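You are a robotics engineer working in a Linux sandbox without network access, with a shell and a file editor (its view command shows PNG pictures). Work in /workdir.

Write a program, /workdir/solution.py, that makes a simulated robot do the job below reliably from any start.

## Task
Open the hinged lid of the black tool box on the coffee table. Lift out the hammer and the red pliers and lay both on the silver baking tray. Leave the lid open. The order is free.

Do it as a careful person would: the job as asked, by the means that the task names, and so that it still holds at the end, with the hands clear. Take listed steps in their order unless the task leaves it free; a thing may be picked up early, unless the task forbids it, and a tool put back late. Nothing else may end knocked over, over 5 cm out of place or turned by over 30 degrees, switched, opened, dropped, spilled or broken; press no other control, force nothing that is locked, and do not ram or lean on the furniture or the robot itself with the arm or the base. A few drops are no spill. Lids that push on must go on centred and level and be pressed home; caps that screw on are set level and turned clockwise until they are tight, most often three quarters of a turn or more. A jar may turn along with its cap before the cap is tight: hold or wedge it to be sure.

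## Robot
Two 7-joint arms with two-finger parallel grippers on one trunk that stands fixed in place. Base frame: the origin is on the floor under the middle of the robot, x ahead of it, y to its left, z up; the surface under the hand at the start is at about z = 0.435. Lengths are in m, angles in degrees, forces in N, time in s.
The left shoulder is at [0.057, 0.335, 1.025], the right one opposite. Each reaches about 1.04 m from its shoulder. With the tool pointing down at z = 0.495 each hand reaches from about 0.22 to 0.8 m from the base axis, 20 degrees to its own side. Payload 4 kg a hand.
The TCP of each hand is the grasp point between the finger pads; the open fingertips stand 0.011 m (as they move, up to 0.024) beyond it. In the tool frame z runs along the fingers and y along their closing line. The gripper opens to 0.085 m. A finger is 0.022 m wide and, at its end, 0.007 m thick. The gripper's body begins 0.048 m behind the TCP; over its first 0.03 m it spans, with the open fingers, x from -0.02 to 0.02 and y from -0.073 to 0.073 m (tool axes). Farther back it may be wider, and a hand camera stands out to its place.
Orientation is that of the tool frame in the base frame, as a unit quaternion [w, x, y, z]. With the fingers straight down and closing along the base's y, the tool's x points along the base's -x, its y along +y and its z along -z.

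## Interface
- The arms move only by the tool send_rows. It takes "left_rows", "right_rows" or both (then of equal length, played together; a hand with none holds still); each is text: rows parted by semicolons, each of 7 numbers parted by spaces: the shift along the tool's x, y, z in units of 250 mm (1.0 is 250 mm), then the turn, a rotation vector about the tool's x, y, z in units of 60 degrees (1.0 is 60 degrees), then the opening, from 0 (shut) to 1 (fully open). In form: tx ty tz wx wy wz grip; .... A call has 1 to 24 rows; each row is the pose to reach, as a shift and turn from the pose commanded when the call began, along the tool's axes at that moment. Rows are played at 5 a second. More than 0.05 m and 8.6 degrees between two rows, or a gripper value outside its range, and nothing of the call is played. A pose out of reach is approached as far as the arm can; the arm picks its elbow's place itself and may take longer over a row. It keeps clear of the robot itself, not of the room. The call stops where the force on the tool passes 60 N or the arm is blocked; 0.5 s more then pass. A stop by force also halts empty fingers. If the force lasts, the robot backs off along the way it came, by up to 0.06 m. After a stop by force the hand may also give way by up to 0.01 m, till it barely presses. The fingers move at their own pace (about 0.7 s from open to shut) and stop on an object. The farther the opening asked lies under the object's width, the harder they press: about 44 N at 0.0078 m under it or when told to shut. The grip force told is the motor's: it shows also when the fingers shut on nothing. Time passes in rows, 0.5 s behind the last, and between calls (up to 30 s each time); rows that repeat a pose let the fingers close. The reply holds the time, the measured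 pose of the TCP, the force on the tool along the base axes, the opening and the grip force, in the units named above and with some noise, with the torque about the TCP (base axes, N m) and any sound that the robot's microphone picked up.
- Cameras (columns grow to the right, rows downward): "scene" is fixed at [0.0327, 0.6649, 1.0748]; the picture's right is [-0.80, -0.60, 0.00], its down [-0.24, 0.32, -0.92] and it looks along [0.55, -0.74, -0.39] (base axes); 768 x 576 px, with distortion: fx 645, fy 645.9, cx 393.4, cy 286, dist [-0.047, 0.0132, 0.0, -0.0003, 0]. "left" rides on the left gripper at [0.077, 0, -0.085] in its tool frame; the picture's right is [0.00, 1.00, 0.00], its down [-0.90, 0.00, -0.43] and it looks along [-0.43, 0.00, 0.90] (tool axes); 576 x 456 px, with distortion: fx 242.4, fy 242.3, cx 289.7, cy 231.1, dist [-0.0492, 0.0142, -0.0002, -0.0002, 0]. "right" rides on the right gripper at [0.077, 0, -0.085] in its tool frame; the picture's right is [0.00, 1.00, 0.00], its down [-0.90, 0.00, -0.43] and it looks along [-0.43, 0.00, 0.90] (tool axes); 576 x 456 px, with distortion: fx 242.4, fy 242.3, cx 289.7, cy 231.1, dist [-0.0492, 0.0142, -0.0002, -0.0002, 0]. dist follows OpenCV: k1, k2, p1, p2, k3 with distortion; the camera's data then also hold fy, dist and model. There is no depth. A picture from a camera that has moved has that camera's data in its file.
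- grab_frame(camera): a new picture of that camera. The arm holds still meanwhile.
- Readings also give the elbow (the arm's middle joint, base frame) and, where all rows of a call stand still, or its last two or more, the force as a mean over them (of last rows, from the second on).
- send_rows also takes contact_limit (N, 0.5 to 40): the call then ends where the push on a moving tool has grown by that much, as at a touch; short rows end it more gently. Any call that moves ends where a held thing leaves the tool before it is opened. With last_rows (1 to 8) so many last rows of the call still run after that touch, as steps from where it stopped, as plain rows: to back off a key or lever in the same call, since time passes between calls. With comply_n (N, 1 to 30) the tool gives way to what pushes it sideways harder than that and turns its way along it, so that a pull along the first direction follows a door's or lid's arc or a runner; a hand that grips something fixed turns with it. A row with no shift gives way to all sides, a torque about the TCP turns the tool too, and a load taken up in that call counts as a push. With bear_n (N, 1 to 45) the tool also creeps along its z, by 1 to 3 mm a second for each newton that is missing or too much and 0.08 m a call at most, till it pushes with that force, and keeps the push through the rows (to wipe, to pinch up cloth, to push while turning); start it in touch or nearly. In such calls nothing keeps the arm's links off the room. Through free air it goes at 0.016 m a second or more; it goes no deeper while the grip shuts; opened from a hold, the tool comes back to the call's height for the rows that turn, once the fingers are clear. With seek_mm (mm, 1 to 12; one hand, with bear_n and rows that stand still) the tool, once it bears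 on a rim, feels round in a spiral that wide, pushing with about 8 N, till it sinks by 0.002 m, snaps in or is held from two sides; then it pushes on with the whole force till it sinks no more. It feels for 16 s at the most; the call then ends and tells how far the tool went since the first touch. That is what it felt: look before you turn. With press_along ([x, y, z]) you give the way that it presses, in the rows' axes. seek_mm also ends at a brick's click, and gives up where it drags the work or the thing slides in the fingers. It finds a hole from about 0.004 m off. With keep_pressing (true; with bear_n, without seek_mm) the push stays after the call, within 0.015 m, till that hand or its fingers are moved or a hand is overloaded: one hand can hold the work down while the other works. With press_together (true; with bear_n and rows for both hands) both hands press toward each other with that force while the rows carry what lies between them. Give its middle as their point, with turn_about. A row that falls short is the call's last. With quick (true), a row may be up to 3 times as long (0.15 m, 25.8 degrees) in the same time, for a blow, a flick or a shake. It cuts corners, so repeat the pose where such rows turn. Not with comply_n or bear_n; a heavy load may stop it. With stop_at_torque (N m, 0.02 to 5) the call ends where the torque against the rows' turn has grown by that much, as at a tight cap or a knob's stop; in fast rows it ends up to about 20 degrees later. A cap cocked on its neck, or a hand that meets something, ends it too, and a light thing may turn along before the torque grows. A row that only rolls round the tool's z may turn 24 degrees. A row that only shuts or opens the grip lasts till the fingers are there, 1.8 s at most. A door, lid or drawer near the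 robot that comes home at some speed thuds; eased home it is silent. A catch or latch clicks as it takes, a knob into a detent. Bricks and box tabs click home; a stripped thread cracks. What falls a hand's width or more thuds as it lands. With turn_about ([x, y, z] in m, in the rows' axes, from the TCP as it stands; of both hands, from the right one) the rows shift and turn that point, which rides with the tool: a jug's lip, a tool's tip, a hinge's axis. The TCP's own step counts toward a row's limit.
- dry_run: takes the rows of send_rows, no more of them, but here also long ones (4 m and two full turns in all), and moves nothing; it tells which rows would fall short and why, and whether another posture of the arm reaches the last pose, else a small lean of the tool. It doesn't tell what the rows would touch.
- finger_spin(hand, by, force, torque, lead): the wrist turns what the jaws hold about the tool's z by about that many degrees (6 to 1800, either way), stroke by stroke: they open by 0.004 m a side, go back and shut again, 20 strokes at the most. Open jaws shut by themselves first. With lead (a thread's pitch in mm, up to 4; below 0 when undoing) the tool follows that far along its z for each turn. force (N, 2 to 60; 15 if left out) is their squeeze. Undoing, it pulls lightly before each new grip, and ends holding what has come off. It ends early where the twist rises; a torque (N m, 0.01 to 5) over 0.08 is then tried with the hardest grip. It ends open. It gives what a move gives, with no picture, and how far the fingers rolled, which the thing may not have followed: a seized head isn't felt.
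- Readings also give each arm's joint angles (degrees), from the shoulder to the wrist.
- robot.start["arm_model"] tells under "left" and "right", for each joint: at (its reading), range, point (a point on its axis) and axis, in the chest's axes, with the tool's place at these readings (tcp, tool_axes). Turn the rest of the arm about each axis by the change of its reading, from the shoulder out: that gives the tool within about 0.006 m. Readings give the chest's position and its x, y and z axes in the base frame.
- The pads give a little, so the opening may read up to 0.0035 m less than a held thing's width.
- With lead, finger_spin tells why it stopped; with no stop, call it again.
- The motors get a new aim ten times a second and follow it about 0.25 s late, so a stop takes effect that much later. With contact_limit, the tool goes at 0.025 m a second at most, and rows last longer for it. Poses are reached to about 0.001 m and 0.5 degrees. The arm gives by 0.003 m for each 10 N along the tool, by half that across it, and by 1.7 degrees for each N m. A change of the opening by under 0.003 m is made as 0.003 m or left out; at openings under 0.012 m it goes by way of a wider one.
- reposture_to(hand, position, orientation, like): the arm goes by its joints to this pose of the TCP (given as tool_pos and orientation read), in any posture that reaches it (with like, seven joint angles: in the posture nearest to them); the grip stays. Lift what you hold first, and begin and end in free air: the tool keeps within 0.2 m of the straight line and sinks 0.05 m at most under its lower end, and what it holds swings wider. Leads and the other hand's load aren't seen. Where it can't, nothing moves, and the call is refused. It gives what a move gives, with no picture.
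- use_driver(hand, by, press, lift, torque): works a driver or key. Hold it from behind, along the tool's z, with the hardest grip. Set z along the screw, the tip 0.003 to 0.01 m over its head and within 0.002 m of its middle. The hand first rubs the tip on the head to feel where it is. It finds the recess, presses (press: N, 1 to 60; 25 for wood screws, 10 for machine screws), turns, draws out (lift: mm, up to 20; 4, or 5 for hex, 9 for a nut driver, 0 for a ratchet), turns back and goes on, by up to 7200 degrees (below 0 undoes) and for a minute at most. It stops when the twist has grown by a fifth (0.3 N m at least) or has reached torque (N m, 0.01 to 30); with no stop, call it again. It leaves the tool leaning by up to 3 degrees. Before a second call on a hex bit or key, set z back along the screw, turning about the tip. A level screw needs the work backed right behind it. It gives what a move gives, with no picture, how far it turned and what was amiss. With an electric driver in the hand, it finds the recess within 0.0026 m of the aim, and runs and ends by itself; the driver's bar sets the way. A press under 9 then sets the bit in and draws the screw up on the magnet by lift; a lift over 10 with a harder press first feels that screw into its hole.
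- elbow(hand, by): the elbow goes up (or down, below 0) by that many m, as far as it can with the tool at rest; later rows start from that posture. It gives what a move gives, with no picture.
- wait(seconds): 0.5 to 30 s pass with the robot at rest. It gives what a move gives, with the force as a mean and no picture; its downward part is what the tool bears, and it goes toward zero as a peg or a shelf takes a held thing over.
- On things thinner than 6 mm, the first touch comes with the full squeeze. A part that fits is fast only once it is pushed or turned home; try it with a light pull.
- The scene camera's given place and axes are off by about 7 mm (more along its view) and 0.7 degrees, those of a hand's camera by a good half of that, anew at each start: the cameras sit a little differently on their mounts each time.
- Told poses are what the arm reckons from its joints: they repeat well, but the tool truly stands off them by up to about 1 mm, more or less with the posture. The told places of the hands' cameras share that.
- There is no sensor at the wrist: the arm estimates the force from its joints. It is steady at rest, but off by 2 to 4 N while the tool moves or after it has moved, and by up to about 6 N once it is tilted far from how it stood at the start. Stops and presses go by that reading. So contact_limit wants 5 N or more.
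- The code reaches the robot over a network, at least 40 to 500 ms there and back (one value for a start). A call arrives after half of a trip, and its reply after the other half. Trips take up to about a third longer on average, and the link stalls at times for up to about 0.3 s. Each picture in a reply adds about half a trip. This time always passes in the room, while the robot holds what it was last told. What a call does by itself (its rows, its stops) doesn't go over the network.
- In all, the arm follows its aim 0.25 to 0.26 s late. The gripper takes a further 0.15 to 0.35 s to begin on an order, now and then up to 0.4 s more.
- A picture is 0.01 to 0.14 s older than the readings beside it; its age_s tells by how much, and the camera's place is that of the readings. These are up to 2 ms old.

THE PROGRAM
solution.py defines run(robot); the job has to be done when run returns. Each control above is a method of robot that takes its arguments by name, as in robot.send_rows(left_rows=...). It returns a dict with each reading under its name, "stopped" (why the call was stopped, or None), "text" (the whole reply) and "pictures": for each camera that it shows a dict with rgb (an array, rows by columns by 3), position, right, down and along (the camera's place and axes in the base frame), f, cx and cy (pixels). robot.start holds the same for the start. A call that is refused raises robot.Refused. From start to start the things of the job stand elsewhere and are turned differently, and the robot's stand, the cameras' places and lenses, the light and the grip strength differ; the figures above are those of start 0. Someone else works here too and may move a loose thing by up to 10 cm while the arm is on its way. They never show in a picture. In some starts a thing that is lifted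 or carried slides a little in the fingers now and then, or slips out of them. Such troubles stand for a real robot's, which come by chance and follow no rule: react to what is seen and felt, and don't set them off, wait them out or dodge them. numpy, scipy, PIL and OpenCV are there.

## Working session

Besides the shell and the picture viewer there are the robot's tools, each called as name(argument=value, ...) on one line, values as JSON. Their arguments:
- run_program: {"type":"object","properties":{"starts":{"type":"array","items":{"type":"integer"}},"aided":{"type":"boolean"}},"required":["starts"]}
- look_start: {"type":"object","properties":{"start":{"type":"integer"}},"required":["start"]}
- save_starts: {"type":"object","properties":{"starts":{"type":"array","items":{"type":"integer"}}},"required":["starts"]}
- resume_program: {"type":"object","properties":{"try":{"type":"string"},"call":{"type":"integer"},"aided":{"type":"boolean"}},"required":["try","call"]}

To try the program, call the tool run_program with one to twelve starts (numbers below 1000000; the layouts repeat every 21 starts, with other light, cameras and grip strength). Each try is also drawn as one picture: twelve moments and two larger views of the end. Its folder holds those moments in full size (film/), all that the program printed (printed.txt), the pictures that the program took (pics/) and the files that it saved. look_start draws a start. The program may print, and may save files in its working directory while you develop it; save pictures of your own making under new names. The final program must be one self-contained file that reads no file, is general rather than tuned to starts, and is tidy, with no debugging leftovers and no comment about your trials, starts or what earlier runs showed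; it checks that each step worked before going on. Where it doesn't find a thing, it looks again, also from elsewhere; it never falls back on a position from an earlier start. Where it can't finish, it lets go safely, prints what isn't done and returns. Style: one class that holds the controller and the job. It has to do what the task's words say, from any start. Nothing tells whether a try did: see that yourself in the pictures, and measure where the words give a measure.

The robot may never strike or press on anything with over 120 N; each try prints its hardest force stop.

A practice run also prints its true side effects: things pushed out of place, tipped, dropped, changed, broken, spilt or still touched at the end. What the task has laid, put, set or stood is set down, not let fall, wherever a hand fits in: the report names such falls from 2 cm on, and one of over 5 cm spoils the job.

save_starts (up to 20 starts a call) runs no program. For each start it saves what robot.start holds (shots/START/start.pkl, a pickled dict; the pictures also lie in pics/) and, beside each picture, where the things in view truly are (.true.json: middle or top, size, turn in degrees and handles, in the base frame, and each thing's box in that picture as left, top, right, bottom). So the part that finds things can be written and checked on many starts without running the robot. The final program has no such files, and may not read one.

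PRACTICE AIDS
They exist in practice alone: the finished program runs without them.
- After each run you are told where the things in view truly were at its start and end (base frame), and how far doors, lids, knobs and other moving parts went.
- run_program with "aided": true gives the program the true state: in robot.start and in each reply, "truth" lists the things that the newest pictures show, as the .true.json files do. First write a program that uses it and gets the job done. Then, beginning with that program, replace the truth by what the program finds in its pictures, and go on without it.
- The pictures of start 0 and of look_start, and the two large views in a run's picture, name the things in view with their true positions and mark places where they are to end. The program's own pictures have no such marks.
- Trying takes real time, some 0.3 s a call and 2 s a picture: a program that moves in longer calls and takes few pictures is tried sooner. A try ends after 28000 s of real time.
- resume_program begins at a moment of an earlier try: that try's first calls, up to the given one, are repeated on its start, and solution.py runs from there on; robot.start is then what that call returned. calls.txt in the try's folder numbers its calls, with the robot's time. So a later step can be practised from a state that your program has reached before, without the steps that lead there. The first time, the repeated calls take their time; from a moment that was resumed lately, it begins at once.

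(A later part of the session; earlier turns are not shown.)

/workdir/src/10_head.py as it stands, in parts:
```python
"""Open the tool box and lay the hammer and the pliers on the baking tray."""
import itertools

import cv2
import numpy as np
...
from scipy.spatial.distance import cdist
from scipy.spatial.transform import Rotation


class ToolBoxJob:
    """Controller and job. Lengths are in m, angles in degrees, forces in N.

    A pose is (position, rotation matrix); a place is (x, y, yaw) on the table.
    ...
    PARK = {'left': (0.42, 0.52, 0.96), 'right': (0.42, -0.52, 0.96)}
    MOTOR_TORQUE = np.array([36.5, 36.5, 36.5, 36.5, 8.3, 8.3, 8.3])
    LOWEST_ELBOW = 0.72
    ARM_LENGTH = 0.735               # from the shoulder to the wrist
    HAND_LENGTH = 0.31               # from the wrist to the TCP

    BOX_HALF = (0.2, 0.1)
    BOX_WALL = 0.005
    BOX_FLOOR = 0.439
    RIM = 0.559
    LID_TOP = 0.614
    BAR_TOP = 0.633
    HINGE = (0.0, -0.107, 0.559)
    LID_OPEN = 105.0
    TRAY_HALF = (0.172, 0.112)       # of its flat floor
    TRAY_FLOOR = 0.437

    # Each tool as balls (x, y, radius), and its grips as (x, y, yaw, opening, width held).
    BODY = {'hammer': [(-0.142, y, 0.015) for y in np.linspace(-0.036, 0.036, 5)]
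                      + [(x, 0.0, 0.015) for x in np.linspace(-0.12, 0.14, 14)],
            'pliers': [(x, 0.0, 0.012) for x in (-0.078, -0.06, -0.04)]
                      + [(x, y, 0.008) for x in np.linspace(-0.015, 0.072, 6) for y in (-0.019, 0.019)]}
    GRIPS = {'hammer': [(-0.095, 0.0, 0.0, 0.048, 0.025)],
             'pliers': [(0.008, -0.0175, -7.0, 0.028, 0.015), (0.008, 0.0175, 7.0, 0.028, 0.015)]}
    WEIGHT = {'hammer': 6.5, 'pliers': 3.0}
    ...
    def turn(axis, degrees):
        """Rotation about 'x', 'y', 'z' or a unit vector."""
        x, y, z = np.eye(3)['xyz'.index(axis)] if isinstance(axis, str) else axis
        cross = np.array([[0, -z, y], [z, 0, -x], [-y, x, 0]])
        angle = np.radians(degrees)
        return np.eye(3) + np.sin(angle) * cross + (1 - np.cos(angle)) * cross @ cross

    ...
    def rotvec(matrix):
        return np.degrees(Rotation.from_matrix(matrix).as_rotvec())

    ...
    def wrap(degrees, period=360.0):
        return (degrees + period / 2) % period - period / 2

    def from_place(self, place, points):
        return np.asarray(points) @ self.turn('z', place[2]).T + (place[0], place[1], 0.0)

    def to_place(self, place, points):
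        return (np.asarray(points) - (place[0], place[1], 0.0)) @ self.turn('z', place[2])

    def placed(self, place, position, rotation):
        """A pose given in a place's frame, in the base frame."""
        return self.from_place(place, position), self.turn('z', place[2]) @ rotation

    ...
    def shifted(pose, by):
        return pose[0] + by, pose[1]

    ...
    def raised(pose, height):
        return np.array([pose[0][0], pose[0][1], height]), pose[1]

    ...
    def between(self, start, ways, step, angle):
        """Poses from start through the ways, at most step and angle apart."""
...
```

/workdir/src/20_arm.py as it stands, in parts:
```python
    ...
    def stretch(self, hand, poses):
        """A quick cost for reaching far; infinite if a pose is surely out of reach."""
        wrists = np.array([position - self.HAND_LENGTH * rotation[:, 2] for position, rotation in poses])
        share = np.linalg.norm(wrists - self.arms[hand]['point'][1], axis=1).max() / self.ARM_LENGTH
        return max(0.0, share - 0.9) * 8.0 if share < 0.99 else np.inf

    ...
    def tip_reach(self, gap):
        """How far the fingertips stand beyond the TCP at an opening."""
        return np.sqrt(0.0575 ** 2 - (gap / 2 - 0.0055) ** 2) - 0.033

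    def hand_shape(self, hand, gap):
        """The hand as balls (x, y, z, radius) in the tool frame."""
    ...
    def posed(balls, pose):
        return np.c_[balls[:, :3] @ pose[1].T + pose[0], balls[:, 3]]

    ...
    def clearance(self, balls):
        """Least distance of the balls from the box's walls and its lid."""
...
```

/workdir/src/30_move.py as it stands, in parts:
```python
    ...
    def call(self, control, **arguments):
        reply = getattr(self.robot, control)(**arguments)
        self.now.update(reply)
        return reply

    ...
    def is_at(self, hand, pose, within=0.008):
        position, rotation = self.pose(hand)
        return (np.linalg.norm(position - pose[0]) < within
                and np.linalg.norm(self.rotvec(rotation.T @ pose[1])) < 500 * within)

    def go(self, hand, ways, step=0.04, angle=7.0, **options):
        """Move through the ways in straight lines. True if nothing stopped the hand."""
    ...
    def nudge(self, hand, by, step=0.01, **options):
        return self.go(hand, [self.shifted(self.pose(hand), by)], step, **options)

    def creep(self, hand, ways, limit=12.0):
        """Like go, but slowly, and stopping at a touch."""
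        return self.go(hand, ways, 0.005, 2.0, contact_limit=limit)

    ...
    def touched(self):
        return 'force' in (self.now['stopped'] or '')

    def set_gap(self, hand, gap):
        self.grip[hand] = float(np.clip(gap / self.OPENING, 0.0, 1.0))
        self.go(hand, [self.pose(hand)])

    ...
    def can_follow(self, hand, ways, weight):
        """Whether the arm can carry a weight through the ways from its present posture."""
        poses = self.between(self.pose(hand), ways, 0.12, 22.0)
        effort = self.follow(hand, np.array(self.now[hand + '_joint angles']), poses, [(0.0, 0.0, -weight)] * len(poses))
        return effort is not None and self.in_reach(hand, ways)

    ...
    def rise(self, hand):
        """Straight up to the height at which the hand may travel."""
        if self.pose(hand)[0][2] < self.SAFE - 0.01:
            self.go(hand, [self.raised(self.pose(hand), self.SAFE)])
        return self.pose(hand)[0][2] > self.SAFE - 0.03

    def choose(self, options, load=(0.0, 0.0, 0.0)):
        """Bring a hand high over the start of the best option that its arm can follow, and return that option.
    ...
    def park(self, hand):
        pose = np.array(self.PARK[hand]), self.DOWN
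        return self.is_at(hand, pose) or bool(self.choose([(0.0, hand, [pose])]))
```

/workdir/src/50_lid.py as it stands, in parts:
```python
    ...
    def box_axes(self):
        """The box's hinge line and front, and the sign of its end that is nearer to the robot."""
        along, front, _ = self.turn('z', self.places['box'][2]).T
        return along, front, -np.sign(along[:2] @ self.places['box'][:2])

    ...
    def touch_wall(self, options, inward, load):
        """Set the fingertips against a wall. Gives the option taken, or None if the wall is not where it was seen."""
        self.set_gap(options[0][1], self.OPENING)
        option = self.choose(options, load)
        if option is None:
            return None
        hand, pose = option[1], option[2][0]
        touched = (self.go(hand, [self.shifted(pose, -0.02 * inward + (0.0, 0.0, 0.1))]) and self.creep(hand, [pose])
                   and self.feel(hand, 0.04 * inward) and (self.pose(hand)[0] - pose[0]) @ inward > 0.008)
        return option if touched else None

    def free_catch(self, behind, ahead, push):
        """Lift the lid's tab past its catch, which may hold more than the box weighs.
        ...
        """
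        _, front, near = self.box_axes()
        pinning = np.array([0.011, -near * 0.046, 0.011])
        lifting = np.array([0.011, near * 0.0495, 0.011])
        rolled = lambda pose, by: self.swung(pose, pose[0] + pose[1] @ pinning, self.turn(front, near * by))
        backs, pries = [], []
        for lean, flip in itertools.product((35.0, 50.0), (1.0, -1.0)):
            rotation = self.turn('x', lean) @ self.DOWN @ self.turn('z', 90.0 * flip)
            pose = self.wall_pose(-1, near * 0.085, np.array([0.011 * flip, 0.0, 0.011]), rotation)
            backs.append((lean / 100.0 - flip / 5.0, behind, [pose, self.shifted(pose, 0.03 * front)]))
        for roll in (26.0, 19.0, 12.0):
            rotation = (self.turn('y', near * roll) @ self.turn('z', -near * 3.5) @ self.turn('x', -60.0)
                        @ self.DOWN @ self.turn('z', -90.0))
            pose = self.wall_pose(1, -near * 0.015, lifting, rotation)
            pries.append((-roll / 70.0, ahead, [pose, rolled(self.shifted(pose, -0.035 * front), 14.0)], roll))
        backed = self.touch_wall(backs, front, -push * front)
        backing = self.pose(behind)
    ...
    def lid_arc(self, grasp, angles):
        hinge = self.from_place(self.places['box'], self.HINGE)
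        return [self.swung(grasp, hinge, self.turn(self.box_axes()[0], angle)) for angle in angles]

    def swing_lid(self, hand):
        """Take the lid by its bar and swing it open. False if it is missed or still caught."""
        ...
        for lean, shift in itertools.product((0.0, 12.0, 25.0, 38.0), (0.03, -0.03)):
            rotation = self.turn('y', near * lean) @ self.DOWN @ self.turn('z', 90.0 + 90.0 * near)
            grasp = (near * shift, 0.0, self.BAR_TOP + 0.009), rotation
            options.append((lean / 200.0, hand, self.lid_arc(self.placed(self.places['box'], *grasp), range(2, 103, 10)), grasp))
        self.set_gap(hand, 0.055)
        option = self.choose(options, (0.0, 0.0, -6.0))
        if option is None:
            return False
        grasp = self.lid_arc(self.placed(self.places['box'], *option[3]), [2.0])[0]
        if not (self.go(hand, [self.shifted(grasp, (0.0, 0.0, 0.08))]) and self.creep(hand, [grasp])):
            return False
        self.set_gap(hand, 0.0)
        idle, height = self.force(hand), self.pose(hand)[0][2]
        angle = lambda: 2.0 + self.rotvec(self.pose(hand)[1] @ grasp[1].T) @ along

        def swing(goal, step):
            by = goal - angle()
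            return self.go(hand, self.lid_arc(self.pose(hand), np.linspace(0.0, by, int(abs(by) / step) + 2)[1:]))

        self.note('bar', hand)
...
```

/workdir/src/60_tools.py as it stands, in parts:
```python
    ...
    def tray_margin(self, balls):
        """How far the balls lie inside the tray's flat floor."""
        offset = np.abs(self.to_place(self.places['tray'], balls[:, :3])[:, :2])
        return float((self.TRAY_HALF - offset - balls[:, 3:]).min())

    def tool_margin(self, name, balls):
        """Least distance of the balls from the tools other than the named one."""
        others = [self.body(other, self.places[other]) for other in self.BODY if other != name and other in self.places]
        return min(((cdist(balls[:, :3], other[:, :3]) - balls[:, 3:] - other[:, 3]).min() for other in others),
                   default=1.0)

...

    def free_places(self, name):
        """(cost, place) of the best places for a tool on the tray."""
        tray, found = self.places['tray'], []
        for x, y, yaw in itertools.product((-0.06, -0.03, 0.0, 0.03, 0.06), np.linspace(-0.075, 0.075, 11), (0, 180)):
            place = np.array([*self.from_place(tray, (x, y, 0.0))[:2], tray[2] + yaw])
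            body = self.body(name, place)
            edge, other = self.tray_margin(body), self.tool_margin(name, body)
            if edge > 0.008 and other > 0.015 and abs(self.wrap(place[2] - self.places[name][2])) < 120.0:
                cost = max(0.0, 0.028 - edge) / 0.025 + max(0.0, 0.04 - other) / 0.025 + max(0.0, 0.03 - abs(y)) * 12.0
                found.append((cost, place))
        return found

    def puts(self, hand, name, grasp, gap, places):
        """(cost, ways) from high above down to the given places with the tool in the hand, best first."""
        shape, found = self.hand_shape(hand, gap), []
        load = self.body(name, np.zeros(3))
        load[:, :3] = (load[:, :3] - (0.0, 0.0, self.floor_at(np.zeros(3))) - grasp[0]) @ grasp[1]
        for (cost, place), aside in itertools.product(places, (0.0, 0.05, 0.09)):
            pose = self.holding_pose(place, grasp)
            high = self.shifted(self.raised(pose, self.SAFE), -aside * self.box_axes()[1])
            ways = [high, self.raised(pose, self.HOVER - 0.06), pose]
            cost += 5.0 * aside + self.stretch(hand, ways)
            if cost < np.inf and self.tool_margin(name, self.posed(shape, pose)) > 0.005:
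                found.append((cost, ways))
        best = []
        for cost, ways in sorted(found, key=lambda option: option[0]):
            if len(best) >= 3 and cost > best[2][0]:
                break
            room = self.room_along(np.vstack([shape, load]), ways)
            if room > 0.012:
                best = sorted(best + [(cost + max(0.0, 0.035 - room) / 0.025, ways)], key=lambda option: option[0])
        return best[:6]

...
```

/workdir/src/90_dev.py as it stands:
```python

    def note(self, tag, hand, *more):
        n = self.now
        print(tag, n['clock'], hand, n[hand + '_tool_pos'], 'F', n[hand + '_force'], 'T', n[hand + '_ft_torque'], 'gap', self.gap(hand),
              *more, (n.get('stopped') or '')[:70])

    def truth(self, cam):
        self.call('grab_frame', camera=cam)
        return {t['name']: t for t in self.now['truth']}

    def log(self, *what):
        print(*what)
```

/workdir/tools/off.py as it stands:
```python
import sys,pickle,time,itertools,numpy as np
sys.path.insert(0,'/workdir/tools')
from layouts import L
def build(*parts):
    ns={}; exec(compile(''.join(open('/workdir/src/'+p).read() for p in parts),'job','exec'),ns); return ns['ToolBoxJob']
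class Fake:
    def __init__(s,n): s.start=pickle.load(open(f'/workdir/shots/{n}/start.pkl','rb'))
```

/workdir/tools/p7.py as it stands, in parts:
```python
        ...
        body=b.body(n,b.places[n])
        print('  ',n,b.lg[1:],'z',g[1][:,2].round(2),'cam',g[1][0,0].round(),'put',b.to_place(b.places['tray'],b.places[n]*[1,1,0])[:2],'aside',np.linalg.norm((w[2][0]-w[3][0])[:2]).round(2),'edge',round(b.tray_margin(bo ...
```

```bash
cd /workdir && python3 - <<'E'
p='/workdir/src/60_tools.py'; s=open(p).read()
a=s.index("    def free_places"); b=s.index("    def puts")
s=s[:a]+'''    def free_places(self, name):
        """(cost, place) of the places where a tool fits on the tray."""
        tray, found = self.places['tray'], []
        for x, y, yaw in itertools.product(np.linspace(-0.105, 0.105, 7), np.linspace(-0.075, 0.075, 11), range(0, 360, 15)):
            spin = self.wrap(tray[2] + yaw - self.places[name][2])
            if abs(spin) > 120.0:
                continue
            place = np.array([*self.from_place(tray, (x, y, 0.0))[:2], tray[2] + yaw])
            body = self.body(name, place)
            edge = self.tray_margin(body)
            if edge > 0.008 and self.tool_margin(name, body) > 0.015:
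                cost = max(0.0, 0.028 - edge) / 0.025 + max(0.0, 0.04 - self.tool_margin(name, body)) / 0.025
                found.append((cost + max(0.0, 0.03 - abs(y)) * 12.0 + abs(self.wrap(yaw, 180.0)) / 60.0, place))
        return found

'''+s[b:]
open(p,'w').write(s)
E
cd tools; sed -i 's/,b.n,round(b.t1/,"yaw",round(b.wrap(b.places[n][2]-b.places["tray"][2],180)),b.n,round(b.t1/' p7.py; OMP_NUM_THREADS=1 python3 p7.py 1 4 6 13 14 15 18 | sed 's/np.float64//g'
```

```text
1 [ 0.572  0.109 -2.   ] [ 0.384 -0.149 -2.   ]
   hammer ('left', (0.88), 0.82, [7.0, 31.0, -30.0, 107.0, 22.0, 35.0, -48.0]) z [ 0.16 -0.14 -0.98] cam 1.0 put [ 0.    -0.045] aside 0.0 edge 0.015 0.326 yaw 0 12 0.6 0.4
   pliers ('left', (2.58), (2.56), [13.0, 49.0, -30.0, 73.0, -142.0, -74.0, 139.0]) z [ 0.03  0.27 -0.96] cam 1.0 put [-0.07   0.045] aside 0.05 edge 0.015 0.031 yaw -15 32 1.9 0.4
4 [ 0.694  0.059 -2.   ] [   0.611   -0.248 -167.   ]
   hammer ('right', (1.61), 0.82, [29.0, 58.0, -30.0, 53.0, 38.0, 77.0, -58.0]) z [ 0.16 -0.14 -0.98] cam 1.0 put [-0.    0.03] aside 0.0 edge 0.015 0.318 yaw 0 8 0.3 0.4
   pliers ('right', (2.93), (2.07), [30.0, 56.0, -10.0, 54.0, 12.0, 47.0, -51.0]) z [ 0.32  0.23 -0.92] cam 1.0 put [ 0.    -0.045] aside 0.09 edge 0.04 0.033 yaw 0 8 0.6 1.4
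6 [ 0.645  0.109 -2.   ] [  0.736  -0.205 -12.   ]
   hammer ('right', (2.76), 1.02, [35.0, 63.0, -30.0, 39.0, 31.0, 89.0, -56.0]) z [ 0.   -0.14 -0.99] cam 1.0 put [-0.    -0.045] aside 0.0 edge 0.015 0.312 yaw 0 6 0.3 0.9
   pliers ('right', (2.12), (1.39), [36.0, 55.0, -10.0, 57.0, 15.0, 46.0, -60.0]) z [ 0.32  0.23 -0.92] cam 1.0 put [0.   0.03] aside 0.0 edge 0.055 0.033 yaw 0 8 0.5 1.3
13 [ 0.718  0.159 -2.   ] [  0.617  -0.183 177.   ]
   hammer ('left', (1.94), (1.2), [-1.0, 44.0, -30.0, 83.0, 21.0, 48.0, -31.0]) z [ 0.16 -0.14 -0.98] cam 1.0 put [-0.     0.015] aside 0.0 edge 0.015 0.378 yaw 0 10 0.3 0.3
   pliers ('left', (3.88), (3.09), [6.0, 52.0, -30.0, 69.0, 51.0, 59.0, 143.0]) z [ 0.32  0.23 -0.92] cam -1.0 put [ 0.07  -0.075] aside 0.05 edge 0.01 0.027 yaw 0 8 0.4 0.4
14 [ 0.696  0.159 -2.   ] [   0.676   -0.155 -176.   ]
   hammer ('left', (3.31), (1.45), [37.0, 41.0, 35.0, 90.0, -38.0, 51.0, 13.0]) z [ 0.16 -0.14 -0.98] cam 1.0 put [-0.    0.03] aside 0.0 edge 0.015 0.35 yaw 0 6 0.3 0.7
   pliers ('left', (4.47), (3.41), [15.0, 47.0, -10.0, 75.0, -145.0, -50.0, 149.0]) z [ 0.32  0.23 -0.92] cam 1.0 put [ 0.07 -0.06] aside 0.05 edge 0.015 0.031 yaw -15 4 0.4 0.7
15 [ 0.706  0.159 -2.   ] [   0.662   -0.143 -173.   ]
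   hammer ('left', (2.97), (1.34), [37.0, 42.0, 35.0, 87.0, -38.0, 52.0, 13.0]) z [ 0.16 -0.14 -0.98] cam 1.0 put [-0.    0.03] aside 0.0 edge 0.015 0.329 yaw 0 7 0.3 0.3
   pliers ('left', (4.39), (3.57), [6.0, 51.0, -30.0, 72.0, -128.0, -58.0, -39.0]) z [ 0.32  0.23 -0.92] cam -1.0 put [ 0.07 -0.06] aside 0.05 edge 0.015 0.031 yaw -15 4 0.4 0.4
18 [ 0.652  0.109 -2.   ] [   0.638   -0.194 -164.   ]
   hammer ('right', (1.66), 0.82, [35.0, 58.0, -30.0, 52.0, -142.0, -78.0, 117.0]) z [ 0.16 -0.14 -0.98] cam 1.0 put [-0.    0.03] aside 0.0 edge 0.015 0.311 yaw 0 8 0.3 0.4
   pliers ('right', (3.26), (2.4), [36.0, 56.0, -10.0, 56.0, 15.0, 47.0, -59.0]) z [ 0.32  0.23 -0.92] cam 1.0 put [-0.    -0.045] aside 0.09 edge 0.04 0.033 yaw 0 8 0.6 1.4
```

```bash
cd /workdir && python3 - <<'E'
p='/workdir/src/10_head.py'; s=open(p).read()
s=s.replace('''    BOX_FLOOR = 0.439
''','')
s=s.replace('''    TRAY_HALF = (0.172, 0.112)       # of its flat floor
    TRAY_FLOOR = 0.437
''','''    LID_AJAR = 2.4
    FLOORS = {'box': ((0.178, 0.086), 0.439), 'tray': ((0.172, 0.112), 0.437)}   # half size and height
''')
open(p,'w').write(s)
E
cat > src/60_tools.py <<'E'
    # ----------------------------------------------------------- the tools

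    def holder_at(self, place):
        """The box or the tray, if the place lies in it."""
        for holder, (half, _) in self.FLOORS.items():
            if holder in self.places and (np.abs(self.to_place(self.places[holder], place)[:2]) < half).all():
                return holder
        return None

    def floor_at(self, place):
        holder = self.holder_at(place)
        return self.FLOORS[holder][1] if holder else self.TABLE

    def body(self, name, place):
        x, y, radius = np.array(self.BODY[name]).T
        return np.c_[self.from_place(place, np.c_[x, y, radius + self.floor_at(place)]), radius]

    def floor_margin(self, holder, balls):
        """How far the balls lie inside the flat floor of the box or the tray."""
        offset = np.abs(self.to_place(self.places[holder], balls[:, :3])[:, :2])
        return float((self.FLOORS[holder][0] - offset - balls[:, 3:]).min())

    def other_tools(self, name):
        bodies = [self.body(other, self.places[other]) for other in self.BODY if other != name and other in self.places]
        return np.vstack(bodies + [np.empty((0, 4))])

    @staticmethod
    def apart(balls, others):
        return (cdist(balls[:, :3], others[:, :3]) - balls[:, 3:] - others[:, 3]).min(initial=1.0)

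    def on_tray(self, name):
        body = self.body(name, self.places[name])
        return self.floor_margin('tray', body) > -0.01 and self.apart(body, self.other_tools(name)) > -0.006

    def holding_pose(self, place, grasp):
        position, rotation = self.placed(place, *grasp.pose)
        return position + (0.0, 0.0, self.floor_at(place)), rotation

    def held_place(self, pose, grasp):
        """The place under a tool that is held in a hand at the pose."""
        rotation = pose[1] @ grasp.pose[1].T
        return np.array([*(pose[0] - rotation @ grasp.pose[0])[:2], self.rotvec(rotation)[2]])

    def room_along(self, balls, ways):
        """Least distance from the box of balls that ride with the hand along the ways."""
        poses = self.between(ways[0], ways[1:], 0.02, 20.0)
        return self.clearance(np.vstack([self.posed(balls, pose) for pose in poses]))

    def grasps(self, hand, name, place):
        """(cost, grasp) for a tool at a place; the hand leans just so far that it clears the walls."""
        found, others = [], self.other_tools(name)
        for (x, y, yaw, gap, width), flip, pitch in itertools.product(self.GRIPS[name], (0, 180), (0, -9, 9, -17, 17)):
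            options, shape = [], self.hand_shape(hand, gap)
            for roll in (0, -4, 4, -8, 8, -12, 12, -16, 16):
                rotation = (self.turn('z', yaw) @ self.turn('x', roll) @ self.turn('y', pitch)
                            @ self.DOWN @ self.turn('z', flip))
                tips = np.array([x, y, np.abs(rotation[2, :2]) @ (0.009, gap / 2 + 0.003) + 0.002])
                grasp = Grasp(hand, name, (tips - rotation[:, 2] * self.tip_reach(width), rotation), gap, width)
                pose = self.holding_pose(place, grasp)
                ways = [self.raised(pose, self.SAFE), pose]
                if self.stretch(hand, ways) < np.inf:
                    room = min(self.room_along(shape, ways), self.apart(self.posed(shape, pose), others) + 0.004)
                    if room > 0.004:
                        options.append(((pitch ** 2 + roll ** 2) / 480.0 + max(0.0, 0.011 - room) / 0.005, grasp))
            found += sorted(options, key=lambda option: option[0])[:1]
        return found

    def tray_places(self, name):
        """(cost, place) of the places where a tool fits on the tray."""
        tray, found, others = self.places['tray'], [], self.other_tools(name)
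        for x, y, yaw in itertools.product(np.linspace(-0.105, 0.105, 7), np.linspace(-0.075, 0.075, 11),
                                           range(0, 360, 15)):
            if abs(self.wrap(tray[2] + yaw - self.places[name][2])) < 120.0:
                place = np.array([*self.from_place(tray, (x, y, 0.0))[:2], tray[2] + yaw])
                body = self.body(name, place)
                edge = self.floor_margin('tray', body)
                if edge > 0.008 and self.apart(body, others) > 0.015:
                    cost = (max(0.0, 0.028 - edge) + max(0.0, 0.04 - self.apart(body, others))) / 0.025
                    found.append((cost + max(0.0, 0.03 - abs(y)) * 12.0 + abs(self.wrap(yaw, 180.0)) / 60.0, place))
        return found

    def relay_places(self, name):
        """(cost, place) of the places in the box from which a tool is easier to bring to the tray."""
        box, found, goals = self.places['box'], [], self.tray_places(name)
        yaw = box[2] + 180.0 * round((self.places[name][2] - box[2]) / 180.0)
        for x, y in itertools.product((-0.07, 0.0, 0.07), (-0.02, 0.0, 0.02)):
            place = np.array([*self.from_place(box, (x, y, 0.0))[:2], yaw])
            body = self.body(name, place)
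            if (self.floor_margin('box', body) > 0.008 and self.apart(body, self.other_tools(name)) > 0.008
                    and np.linalg.norm(place[:2] - self.places[name][:2]) > 0.015):
                onward = [cost + self.stretch(hand, ways) for cost, hand, ways, _ in self.carries(name, place, goals)]
                found += [(min(onward), place)] if onward else []
        return found

    def puts(self, grasp, places):
        """(cost, ways) from high above down to the best of the places with the tool in the hand."""
        shape, others, found = self.hand_shape(grasp.hand, grasp.gap), self.other_tools(grasp.tool), []
        x, y, radius = np.array(self.BODY[grasp.tool]).T
        load = np.c_[(np.c_[x, y, radius] - grasp.pose[0]) @ grasp.pose[1], radius]
        for cost, place in places:
            pose = self.holding_pose(place, grasp)
            if self.stretch(grasp.hand, [pose]) < np.inf and self.apart(self.posed(shape, pose), others) > 0.005:
                for aside in (0.0, 0.05, 0.09):
                    high = self.shifted(self.raised(pose, self.SAFE), -aside * self.box_axes()[1])
                    ways = [high, self.raised(pose, self.HOVER - 0.05), pose]
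                    found.append((cost + 5.0 * aside + self.stretch(grasp.hand, ways), ways))
        best = []
        for cost, ways in sorted(found, key=lambda option: option[0]):
            if cost == np.inf or len(best) >= 5 and cost > best[4][0]:
                break
            room = self.room_along(np.vstack([shape, load]), ways)
            if room > 0.012:
                best = sorted(best + [(cost + max(0.0, 0.035 - room) / 0.025, ways)], key=lambda option: option[0])
        return best

    def carries(self, name, start, goals):
        """Options to take a tool at one place and set it down at another."""
        options = []
        for hand in self.HANDS:
            for cost, grasp in self.grasps(hand, name, start):
                pose = self.holding_pose(start, grasp)
                options += [(cost + more, hand, [pose, self.raised(pose, self.SAFE), *ways], grasp)
                            for more, ways in self.puts(grasp, goals)[:2]]
        return options

    def holds(self, grasp):
        return self.grip[grasp.hand] == 0.0 and 0.55 * grasp.width < self.gap(grasp.hand) < 1.5 * grasp.width

    def pick(self, grasp):
        """From high over a tool, take it and lift it. Gives the pose at which it was taken, or None."""
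        hand, name = grasp.hand, grasp.tool
        self.set_gap(hand, grasp.gap)
        hover = self.raised(self.holding_pose(self.places[name], grasp), self.HOVER)
        if not (self.go(hand, [hover]) and self.stayed(name, hand)):
            return None
        pose = self.holding_pose(self.places[name], grasp)
        if self.go(hand, [self.raised(pose, self.RIM + 0.06)], 0.02):
            self.creep(hand, [pose])
        self.note('at ' + name, hand, (self.pose(hand)[0] - pose[0]).round(4))
        if self.is_at(hand, pose, 0.02):
            self.set_gap(hand, 0.0)
        taken = self.pose(hand)
        if self.holds(grasp):
            self.creep(hand, [self.raised(taken, self.RIM + 0.05)], self.WEIGHT[name] + 12.0)
        self.note('lifted', hand)
        return taken if self.holds(grasp) else None

    def set_down(self, grasp, pose):
        """Lower the tool in the hand until it is borne, then let go. False if it is not borne or was lost."""
        hand = grasp.hand
        if not self.go(hand, [self.raised(pose, self.RIM + 0.05)], 0.02):
            return False
        for limit in (10.0, 14.0):
            self.creep(hand, [self.shifted(pose, (0.0, 0.0, -0.02))], limit)
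            self.note('down', hand, (self.pose(hand)[0] - pose[0]).round(4))
            if self.pose(hand)[0][2] < pose[0][2] + 0.004 or not self.holds(grasp):
                break
        borne = self.touched() and self.holds(grasp) and self.is_at(hand, pose, 0.025)
        if borne:
            self.set_gap(hand, grasp.gap)
            self.nudge(hand, (0.0, 0.0, 0.05))
        return borne

    def lay(self, grasp, holder, goals):
        """Carry the tool in the hand to one of the places that goals() gives, and set it down there."""
        hand = grasp.hand
        for _ in range(4):
            if not (self.rise(hand) and self.holds(grasp)):
                return False
            ways = next((ways for _, ways in self.puts(grasp, goals(grasp.tool))
                         if self.can_follow(hand, ways, self.WEIGHT[grasp.tool])), None)
            if ways is None or not self.go(hand, ways[:1], 0.03):
                return False
            done = self.go(hand, ways[1:2], 0.03) and self.stayed(holder, hand) and self.set_down(grasp, ways[2])
            self.note('laid', hand, done)
            self.go(hand, ways[1::-1] if self.pose(hand)[0][2] < ways[1][0][2] else ways[:1])
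            if done:
                return True
        return False

    def transfer(self, name):
        """One attempt to bring a tool from where it was seen to the tray. It ends with an empty hand.

        Where no arm reaches both places, the tool is only moved to a better place in the box.
        """
        for holder, goals in (('tray', self.tray_places), ('box', self.relay_places)):
            option = self.choose(self.carries(name, self.places[name], goals(name)), (0.0, 0.0, -self.WEIGHT[name]))
            if option:
                break
        else:
            return False
        grasp, hand = option[3], option[1]
        taken = self.pick(grasp)
        done = taken is not None and self.lay(grasp, holder, goals)
        if self.holds(grasp) and self.rise(hand) and self.go(hand, [self.raised(taken, self.SAFE)], 0.03):
            self.set_down(grasp, taken)
        if taken is not None:
            self.places[name] = self.held_place(self.pose(hand), grasp)
        if not self.holds(grasp):
            self.set_gap(hand, grasp.gap)
        self.rise(hand)
        return done and holder == 'tray'

E
cat > src/45_look.py <<'E'
    # ------------------------------------------------------------- looking

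    def view(self, hand):
        self.call('grab_frame', camera=hand)
        return self.picture(hand)

    def survey(self, place):
        """A picture of a place from above, or None."""
        options, target = [], np.array([place[0], place[1], 0.5])
        for hand, yaw, lean in itertools.product(self.HANDS, (0.0, 90.0, -90.0), (0.0, 15.0)):
            rotation = self.turn('y', -lean) @ self.DOWN @ self.turn('z', yaw)
            ray, eye = rotation @ (-0.22, 0.0, 1.0), rotation @ self.arms[hand]['eye']
            position = target + ray * (self.SAFE + eye[2] - target[2]) / ray[2] - eye
            far = np.linalg.norm(position - self.pose(hand)[0])
            options.append((abs(yaw) / 150.0 + lean / 30.0 + far / 2.0, hand, [(position, rotation)]))
        option = self.choose(options)
        if option is None:
            return None
        self.set_gap(option[1], self.OPENING)
        return self.view(option[1])

    def find(self, name):
        """Look for a thing from above: first where it was last, then all over the table."""
        holders = list(self.FLOORS) if name in self.BODY else []
        last = [self.holder_at(self.places[name]) or name] if holders and name in self.places else [name]
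        aims = [(thing, self.places[thing]) for thing in dict.fromkeys(last + holders) if thing in self.places]
        aims += [(None, np.array([x, y, 0.0])) for x in (0.45, 0.68) for y in (0.15, -0.2)]
        for _ in range(len(aims) + 2):
            if not aims:
                break
            thing, aim = aims.pop(0)
            picture = self.survey(aim)
            if picture is None:
                continue
            if thing in holders:
                self.spot(thing, picture)
                for other in set(self.BODY) - {name}:
                    self.spot(other, picture)
            if self.spot(name, picture):
                if np.linalg.norm(self.places[name][:2] - aim[:2]) < (0.18 if holders else 0.07):
                    return True
                aims.insert(0, (name, self.places[name]))
        return False

    def stayed(self, name, hand):
        """A last look before a touch. False if the thing is seen to have been moved."""
        before = self.places[name]
        riders = [tool for tool in self.BODY if tool in self.places and self.holder_at(self.places[tool]) == name]
        if not self.spot(name, self.view(hand)):
            return True
        after = self.places[name]
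        for tool in riders:
            moved = self.from_place(after, self.to_place(before, self.places[tool] * (1.0, 1.0, 0.0)))
            self.places[tool] = np.array([*moved[:2], self.places[tool][2] + after[2] - before[2]])
        self.log('stayed', name, (after - before).round(4))
        return np.linalg.norm(after[:2] - before[:2]) < 0.012 and abs(self.wrap(after[2] - before[2])) < 5.0

E
cat > src/70_job.py <<'E'
    # ------------------------------------------------------------- the job

    def open_lid(self):
        for push in (30.0, 30.0, 36.0, 42.0, 45.0):
            if not self.find('box'):
                return False
            if self.lid_angle == self.LID_OPEN:
                return True
            if self.free_catch('right', 'left', push) and self.find('box') and self.lid_angle != self.LID_OPEN:
                self.swing_lid('right')
        return self.find('box') and self.lid_angle == self.LID_OPEN

    def bring(self, name):
        """See to it that a tool lies on the tray, and was set down there rather than dropped."""
        for _ in range(7):
            if not self.find(name):
                return False
            if name in self.laid and self.on_tray(name):
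                return True
            self.laid.discard(name)
            if self.transfer(name):
                self.laid.add(name)
        return self.find(name) and name in self.laid and self.on_tray(name)

    def work(self):
        for hand in self.HANDS:
            picture = self.picture(hand)
            for name in self.FLOORS:
                if name not in self.places:
                    self.spot(name, picture)
        missing = []
        if not self.find('tray'):
            missing.append('the tray was not found')
        if not self.open_lid():
            missing.append('the lid is not open')
        for name in self.BODY:
            if missing or not self.bring(name):
                missing.append('the %s could not be laid on the tray' % name)
        for hand in self.HANDS:
            self.park(hand)
        print('Not done: ' + '; '.join(missing) + '.' if missing else 'Done.')

E
cat > src/41_truth.py <<'E'
    def picture(self, hand):
        import pickle
        p = dict(self.now['pictures'][hand]); p['truth'] = self.now.get('truth'); p['hand'] = hand; p['gap'] = self.gap(hand)
        p['pose'] = self.pose(hand); p['places'] = dict(self.places); p['lid'] = self.lid_angle; p['grip'] = self.grip[hand]
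        import inspect; p['why'] = [f.function for f in inspect.stack()[1:5]]; p['asked'] = []
        self.count = getattr(self, 'count', 0) + 1; p['file'] = 'look%02d.pkl' % self.count
        return p

    def spot(self, name, picture):
        import pickle
        picture['asked'].append(name); pickle.dump(picture, open(picture['file'], 'wb'))
        T = {t['name']: t for t in picture['truth']}
        if name == 'box':
            lid, t = T.get('tool box lid'), T.get('tool box')
            if lid: self.lid_angle = self.LID_OPEN if lid['now'] > 60 else 0.0
            if t: place = np.array([*t['centre'][:2], self.wrap(t['yaw'], 180)])
            elif lid:
                yaw = np.degrees(np.arctan2(lid['axis'][1], lid['axis'][0]))
                place = np.array([*self.from_place([*lid['pivot'][:2], yaw], (0, 0.107, 0))[:2], yaw])
            else: return False
        else:
            t = T.get({'tray': 'baking tray'}.get(name, name))
            if not t: return False
            place = np.array([*t['centre'][:2], self.wrap(t['yaw'], 180) if name == 'tray' else self.wrap(t['yaw'] + 180)])
            if name == 'pliers': place[:2] = self.from_place(place, (0, -0.009, 0))[:2]
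        self.log('spot', name, place.round(4), self.lid_angle if name == 'box' else (t['tilt'], t['foot_top_z']))
        self.places[name] = place
        return True

E
cat > src/99_run.py <<'E'

def run(robot):
    ToolBoxJob(robot).work()
E
python3 - <<'E'
p='/workdir/src/10_head.py'; s=open(p).read()
s=s.replace("import itertools\n","import itertools\nfrom collections import namedtuple\n")
s=s.replace("import Rotation\n\n","""import Rotation

# A hand's pose in a tool's frame, its opening before it shuts, and the width that it then holds.
Grasp = namedtuple('Grasp', 'hand tool pose gap width')

""")
open(p,'w').write(s)
p='/workdir/src/50_lid.py'; s=open(p).read()
s=s.replace("""        touched = (self.go(hand, [self.shifted(pose, -0.02 * inward + (0.0, 0.0, 0.1))]) and self.creep(hand, [pose])
                   and""","""        touched = (self.go(hand, [self.shifted(pose, -0.02 * inward + (0.0, 0.0, 0.12))]) and self.stayed('box', hand)
                   and self.creep(hand, [pose]) and""")
s=s.replace("near * 0.085, np.array","near * 0.075, np.array")
s=s.replace("""        grasp = self.lid_arc(self.placed(self.places['box'], *option[3]), [2.0])[0]
        if not (self.go(hand, [self.shifted(grasp, (0.0, 0.0, 0.08))]) and self.creep(hand, [grasp])):
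            return False
""","""        if not (self.go(hand, [self.shifted(option[2][0], (0.0, 0.0, 0.12))]) and self.stayed('box', hand)):
            return False
        grasp = self.lid_arc(self.placed(self.places['box'], *option[3]), [2.0])[0]
        if not (self.go(hand, [self.shifted(grasp, (0.0, 0.0, 0.07))]) and self.creep(hand, [grasp])):
            return False
""")
open(p,'w').write(s)
E
cat > tools/mk.sh <<'E'
#!/bin/bash
cd /workdir/src
case $1 in
aided) cat 10_head.py 20_arm.py 30_move.py 41_truth.py 45_look.py 50_lid.py 60_tools.py 70_job.py 90_dev.py 99_run.py > ../solution.py;;
dev) cat 10_head.py 20_arm.py 30_move.py 40_see.py 45_look.py 50_lid.py 60_tools.py 70_job.py 90_dev.py 99_run.py > ../solution.py;;
esac
python3 -m py_compile ../solution.py
E
chmod +x tools/mk.sh; tools/mk.sh aided; python3 -c "
import json
for f in ['shots/3/pics/000_left.true.json']: print(open(f).read())"; cat runs/019_start62/calls.txt | head -5
```

```text
{"time_s": 0.0, "things": [{"name": "tool box lid", "centre": [0.572, 0.111, 0.602], "handles": [[0.572, 0.217, 0.565]], "moves": "turns", "axis": [1.0, 0.0, 0.0], "pivot": [0.572, 0.004, 0.559], "now": -0.0, "shut_open": [0.0, 105.0], "box": [73, 54, 242, 279]}, {"name": "baking tray", "centre": [0.398, -0.204, 0.444], "size": [0.39, 0.27, 0.018], "yaw": 4.0, "tilt": 0, "foot_top_z": [0.435, 0.453], "box": [-7, -3, 112, 185]}]}
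1 1.4 s send_rows
2 6.4 s reposture_to
3 6.6 s dry_run
4 8.8 s send_rows
5 13.7 s send_rows
```

run_program(starts=[105,119], aided=true)

```text
start 105: the program ran to its end; ended at 347 s after 127 calls; force stops 0; side effects: none; picture: runs/023_start105/film.png
truly, at the start (base frame, m): tool box lid middle [0.406, 0.061, 0.602], turned to -0.0 degrees (shut 0.0, open 105.0); baking tray middle [0.59, -0.287, 0.444], turned -3.0 degrees
truly, at the end (base frame, m): tool box lid middle [0.405, -0.118, 0.652], turned to 105.0 degrees (shut 0.0, open 105.0); hammer middle [0.587, -0.331, 0.455], turned 177.0 degrees; baking tray middle [0.59, -0.287, 0.444], turned -3.0 degrees; pliers middle [0.594, -0.234, 0.447], turned 177.0 degrees
truly, parts that move: tool box lid turns from 0 (shut) to 105 (open) degrees: -0 at the start, -0 to 105 on the way, 105 at the end
9, 0.27] gap 0.022 102.50113610230828 
choose right 0.18 0.18 [32.0, 41.0, -30.0, 88.0, 23.0, 58.0, 111.0]
spot box [ 0.408  0.056 -1.   ] 105.0
choose right 0.0 0.0 [32.0, 40.0, -30.0, 89.0, 23.0, 57.0, 112.0]
spot box [ 0.408  0.056 -1.   ] 105.0
spot pliers [ 0.4088  0.115  -1.    ] (1, [0.437, 0.456])
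spot hammer [ 0.408  0.031 -1.   ] (0, [0.439, 0.47])
choose right 0.65 0.65 [39.0, 38.0, -30.0, 94.0, 24.0, 62.0, -79.0]
spot hammer [ 0.408  0.031 -1.   ] (0, [0.439, 0.47])
stayed hammer [0. 0. 0.]
at hammer 212.2 right [0.3124, 0.0354, 0.4684] F [-0.2, -3.7, 1.2] T [0.61, -0.03, 0.12] gap 0.0483 [-0.0007 -0.0006 -0.0002] 
lifted 220.7 right [0.3127, 0.0346, 0.6091] F [0.8, -1.9, -6.1] T [0.2, 0.13, -0.16] gap 0.0247 
spot tray [ 0.59  -0.287 -3.   ] (0, [0.435, 0.453])
stayed tray [0. 0. 0.]
down 237.5 right [0.4919, -0.3243, 0.4682] F [0.6, -3.6, -1.7] T [0.56, 0.21, 0.04] gap 0.0247 [-0.0011 -0.0007  0.0016] stopped in row 7 (right hand): the force on the tool changed by as muc
laid 240.6 right [0.4921, -0.3244, 0.5184] F [-0.9, -4.0, 0.4] T [0.58, -0.13, -0.04] gap 0.0479 True 
choose right 0.09 0.04 [-21.0, 45.0, -45.0, 88.0, 35.0, 62.0, 147.0]
spot tray [ 0.59  -0.287 -3.   ] (0, [0.435, 0.453])
spot hammer [ 0.587 -0.331 -3.   ] (0, [0.439, 0.47])
choose right 0.19 0.19 [32.0, 40.0, -30.0, 89.0, 23.0, 57.0, 112.0]
spot box [ 0.408  0.056 -1.   ] 105.0
spot pliers [ 0.4088  0.115  -1.    ] (1, [0.437, 0.456])
choose right 0.58 0.53 [17.0, 43.0, -45.0, 94.0, -148.0, -42.0, -80.0]
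spot pliers [ 0.4088  0.115  -1.    ] (1, [0.437, 0.456])
stayed pliers [0. 0. 0.]
at pliers 284.7 right [0.4152, 0.0897, 0.4688] F [-1.0, -1.2, 0.8] T [0.14, -0.07, -0.03] gap 0.0285 [-0.0004 -0.001  -0.0004] 
lifted 293.0 right [0.4154, 0.0905, 0.6078] F [-1.9, -2.7, -2.3] T [0.28, -0.18, -0.16] gap 0.0163 
spot tray [ 0.59  -0.287 -3.   ] (0, [0.435, 0.453])
stayed tray [0. 0. 0.]
down 309.6 right [0.5983, -0.2664, 0.4699] F [-1.8, -2.7, 3.1] T [0.02, 0.1, 0.07] gap 0.0163 [0.     0.0002 0.0027] stopped in row 7 (right hand): the force on the tool changed by as muc
laid 312.6 right [0.5984, -0.2663, 0.52] F [-2.0, -1.3, -0.2] T [0.11, -0.25, -0.18] gap 0.0277 True 
choose right 0.07 0.02 [-21.0, 45.0, -45.0, 88.0, 35.0, 62.0, 147.0]
spot tray [ 0.59  -0.287 -3.   ] (0, [0.435, 0.453])
spot hammer [ 0.587 -0.331 -3.   ] (0, [0.439, 0.47])
spot pliers [ 0.5935 -0.243  -3.    ] (1, [0.437, 0.456])
choose right 0.13 0.0 [-20.0, 18.0, 10.0, 101.0, -4.0, 61.0, -148.0]
Done.

start 119: the program ran to its end; ended at 481 s after 156 calls; force stops 0; side effects: pliers was dropped, not set down; pliers was let fall 19 cm into its place; picture: runs/023_start119/film.png
truly, at the start (base frame, m): tool box lid middle [0.696, 0.161, 0.602], turned to -0.0 degrees (shut 0.0, open 105.0); baking tray middle [0.676, -0.155, 0.444], turned -176.0 degrees
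truly, at the end (base frame, m): tool box lid middle [0.692, -0.017, 0.652], turned to 105.0 degrees (shut 0.0, open 105.0); hammer middle [0.679, -0.198, 0.455], turned -176.0 degrees; baking tray middle [0.676, -0.155, 0.444], turned -176.0 degrees; pliers middle [0.608, -0.062, 0.447], turned 174.0 degrees
truly, parts that move: tool box lid turns from 0 (shut) to 105 (open) degrees: -0 at the start, -0 to 105 on the way, 105 at the end
8.0]
spot box [ 0.698  0.158 -2.   ] 105.0
spot hammer [ 0.679 -0.198  4.   ] (0, [0.439, 0.47])
spot pliers [ 0.6997  0.217  -2.    ] (1, [0.437, 0.456])
choose left 4.34 3.31 [15.0, 47.0, -10.0, 74.0, -145.0, -50.0, 150.0]
spot pliers [ 0.6997  0.217  -2.    ] (1, [0.437, 0.456])
stayed pliers [0. 0. 0.]
at pliers 369.0 left [0.6987, 0.1933, 0.4704] F [-0.4, -0.7, 0.1] T [0.03, -0.02, 0.1] gap 0.0283 [-0.0003 -0.0007 -0.0003] 
lifted 377.4 left [0.6993, 0.1943, 0.6087] F [-1.1, 0.6, -2.2] T [-0.14, -0.11, -0.05] gap 0.0164 
laid 385.8 left [0.599, -0.1237, 0.6302] F [-0.6, -1.1, 0.0] T [0.14, 0.02, 0.15] gap 0.0 False stopped in row 9 (left hand): the held thing left the tool; the comman
choose right 0.22 0.22 [4.0, 54.0, -30.0, 60.0, 25.0, 72.0, 149.0]
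choose left 0.13 0.0 [-20.0, 18.0, 10.0, 101.0, -4.0, 61.0, -148.0]
spot tray [ 0.676 -0.155  4.   ] (0, [0.435, 0.453])
spot hammer [ 0.679 -0.198  4.   ] (0, [0.439, 0.47])
spot pliers [ 0.6071 -0.071  -6.    ] (1, [0.437, 0.456])
choose right 0.0 0.0 [4.0, 54.0, -30.0, 60.0, 25.0, 72.0, 149.0]
spot tray [ 0.676 -0.155  4.   ] (0, [0.435, 0.453])
spot hammer [ 0.679 -0.198  4.   ] (0, [0.439, 0.47])
spot pliers [ 0.6071 -0.071  -6.    ] (1, [0.437, 0.456])
choose right 0.0 0.0 [4.0, 54.0, -30.0, 60.0, 25.0, 72.0, 149.0]
spot tray [ 0.676 -0.155  4.   ] (0, [0.435, 0.453])
spot hammer [ 0.679 -0.198  4.   ] (0, [0.439, 0.47])
spot pliers [ 0.6071 -0.071  -6.    ] (1, [0.437, 0.456])
choose right 0.0 0.0 [4.0, 54.0, -30.0, 60.0, 25.0, 72.0, 149.0]
spot tray [ 0.676 -0.155  4.   ] (0, [0.435, 0.453])
spot hammer [ 0.679 -0.198  4.   ] (0, [0.439, 0.47])
spot pliers [ 0.6071 -0.071  -6.    ] (1, [0.437, 0.456])
choose right 0.0 0.0 [4.0, 54.0, -30.0, 60.0, 25.0, 72.0, 149.0]
spot tray [ 0.676 -0.155  4.   ] (0, [0.435, 0.453])
spot hammer [ 0.679 -0.198  4.   ] (0, [0.439, 0.47])
spot pliers [ 0.6071 -0.071  -6.    ] (1, [0.437, 0.456])
choose right 0.0 0.0 [4.0, 54.0, -30.0, 60.0, 25.0, 72.0, 149.0]
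spot tray [ 0.676 -0.155  4.   ] (0, [0.435, 0.453])
spot hammer [ 0.679 -0.198  4.   ] (0, [0.439, 0.47])
spot pliers [ 0.6071 -0.071  -6.    ] (1, [0.437, 0.456])
choose right 0.0 0.0 [4.0, 54.0, -30.0, 60.0, 25.0, 72.0, 149.0]
spot tray [ 0.676 -0.155  4.   ] (0, [0.435, 0.453])
spot hammer [ 0.679 -0.198  4.   ] (0, [0.439, 0.47])
spot pliers [ 0.6071 -0.071  -6.    ] (1, [0.437, 0.456])
choose right 0.13 0.0 [-20.0, 18.0, 10.0, 101.0, -4.0, 61.0, -148.0]
Not done: the pliers could not be laid on the tray.
```

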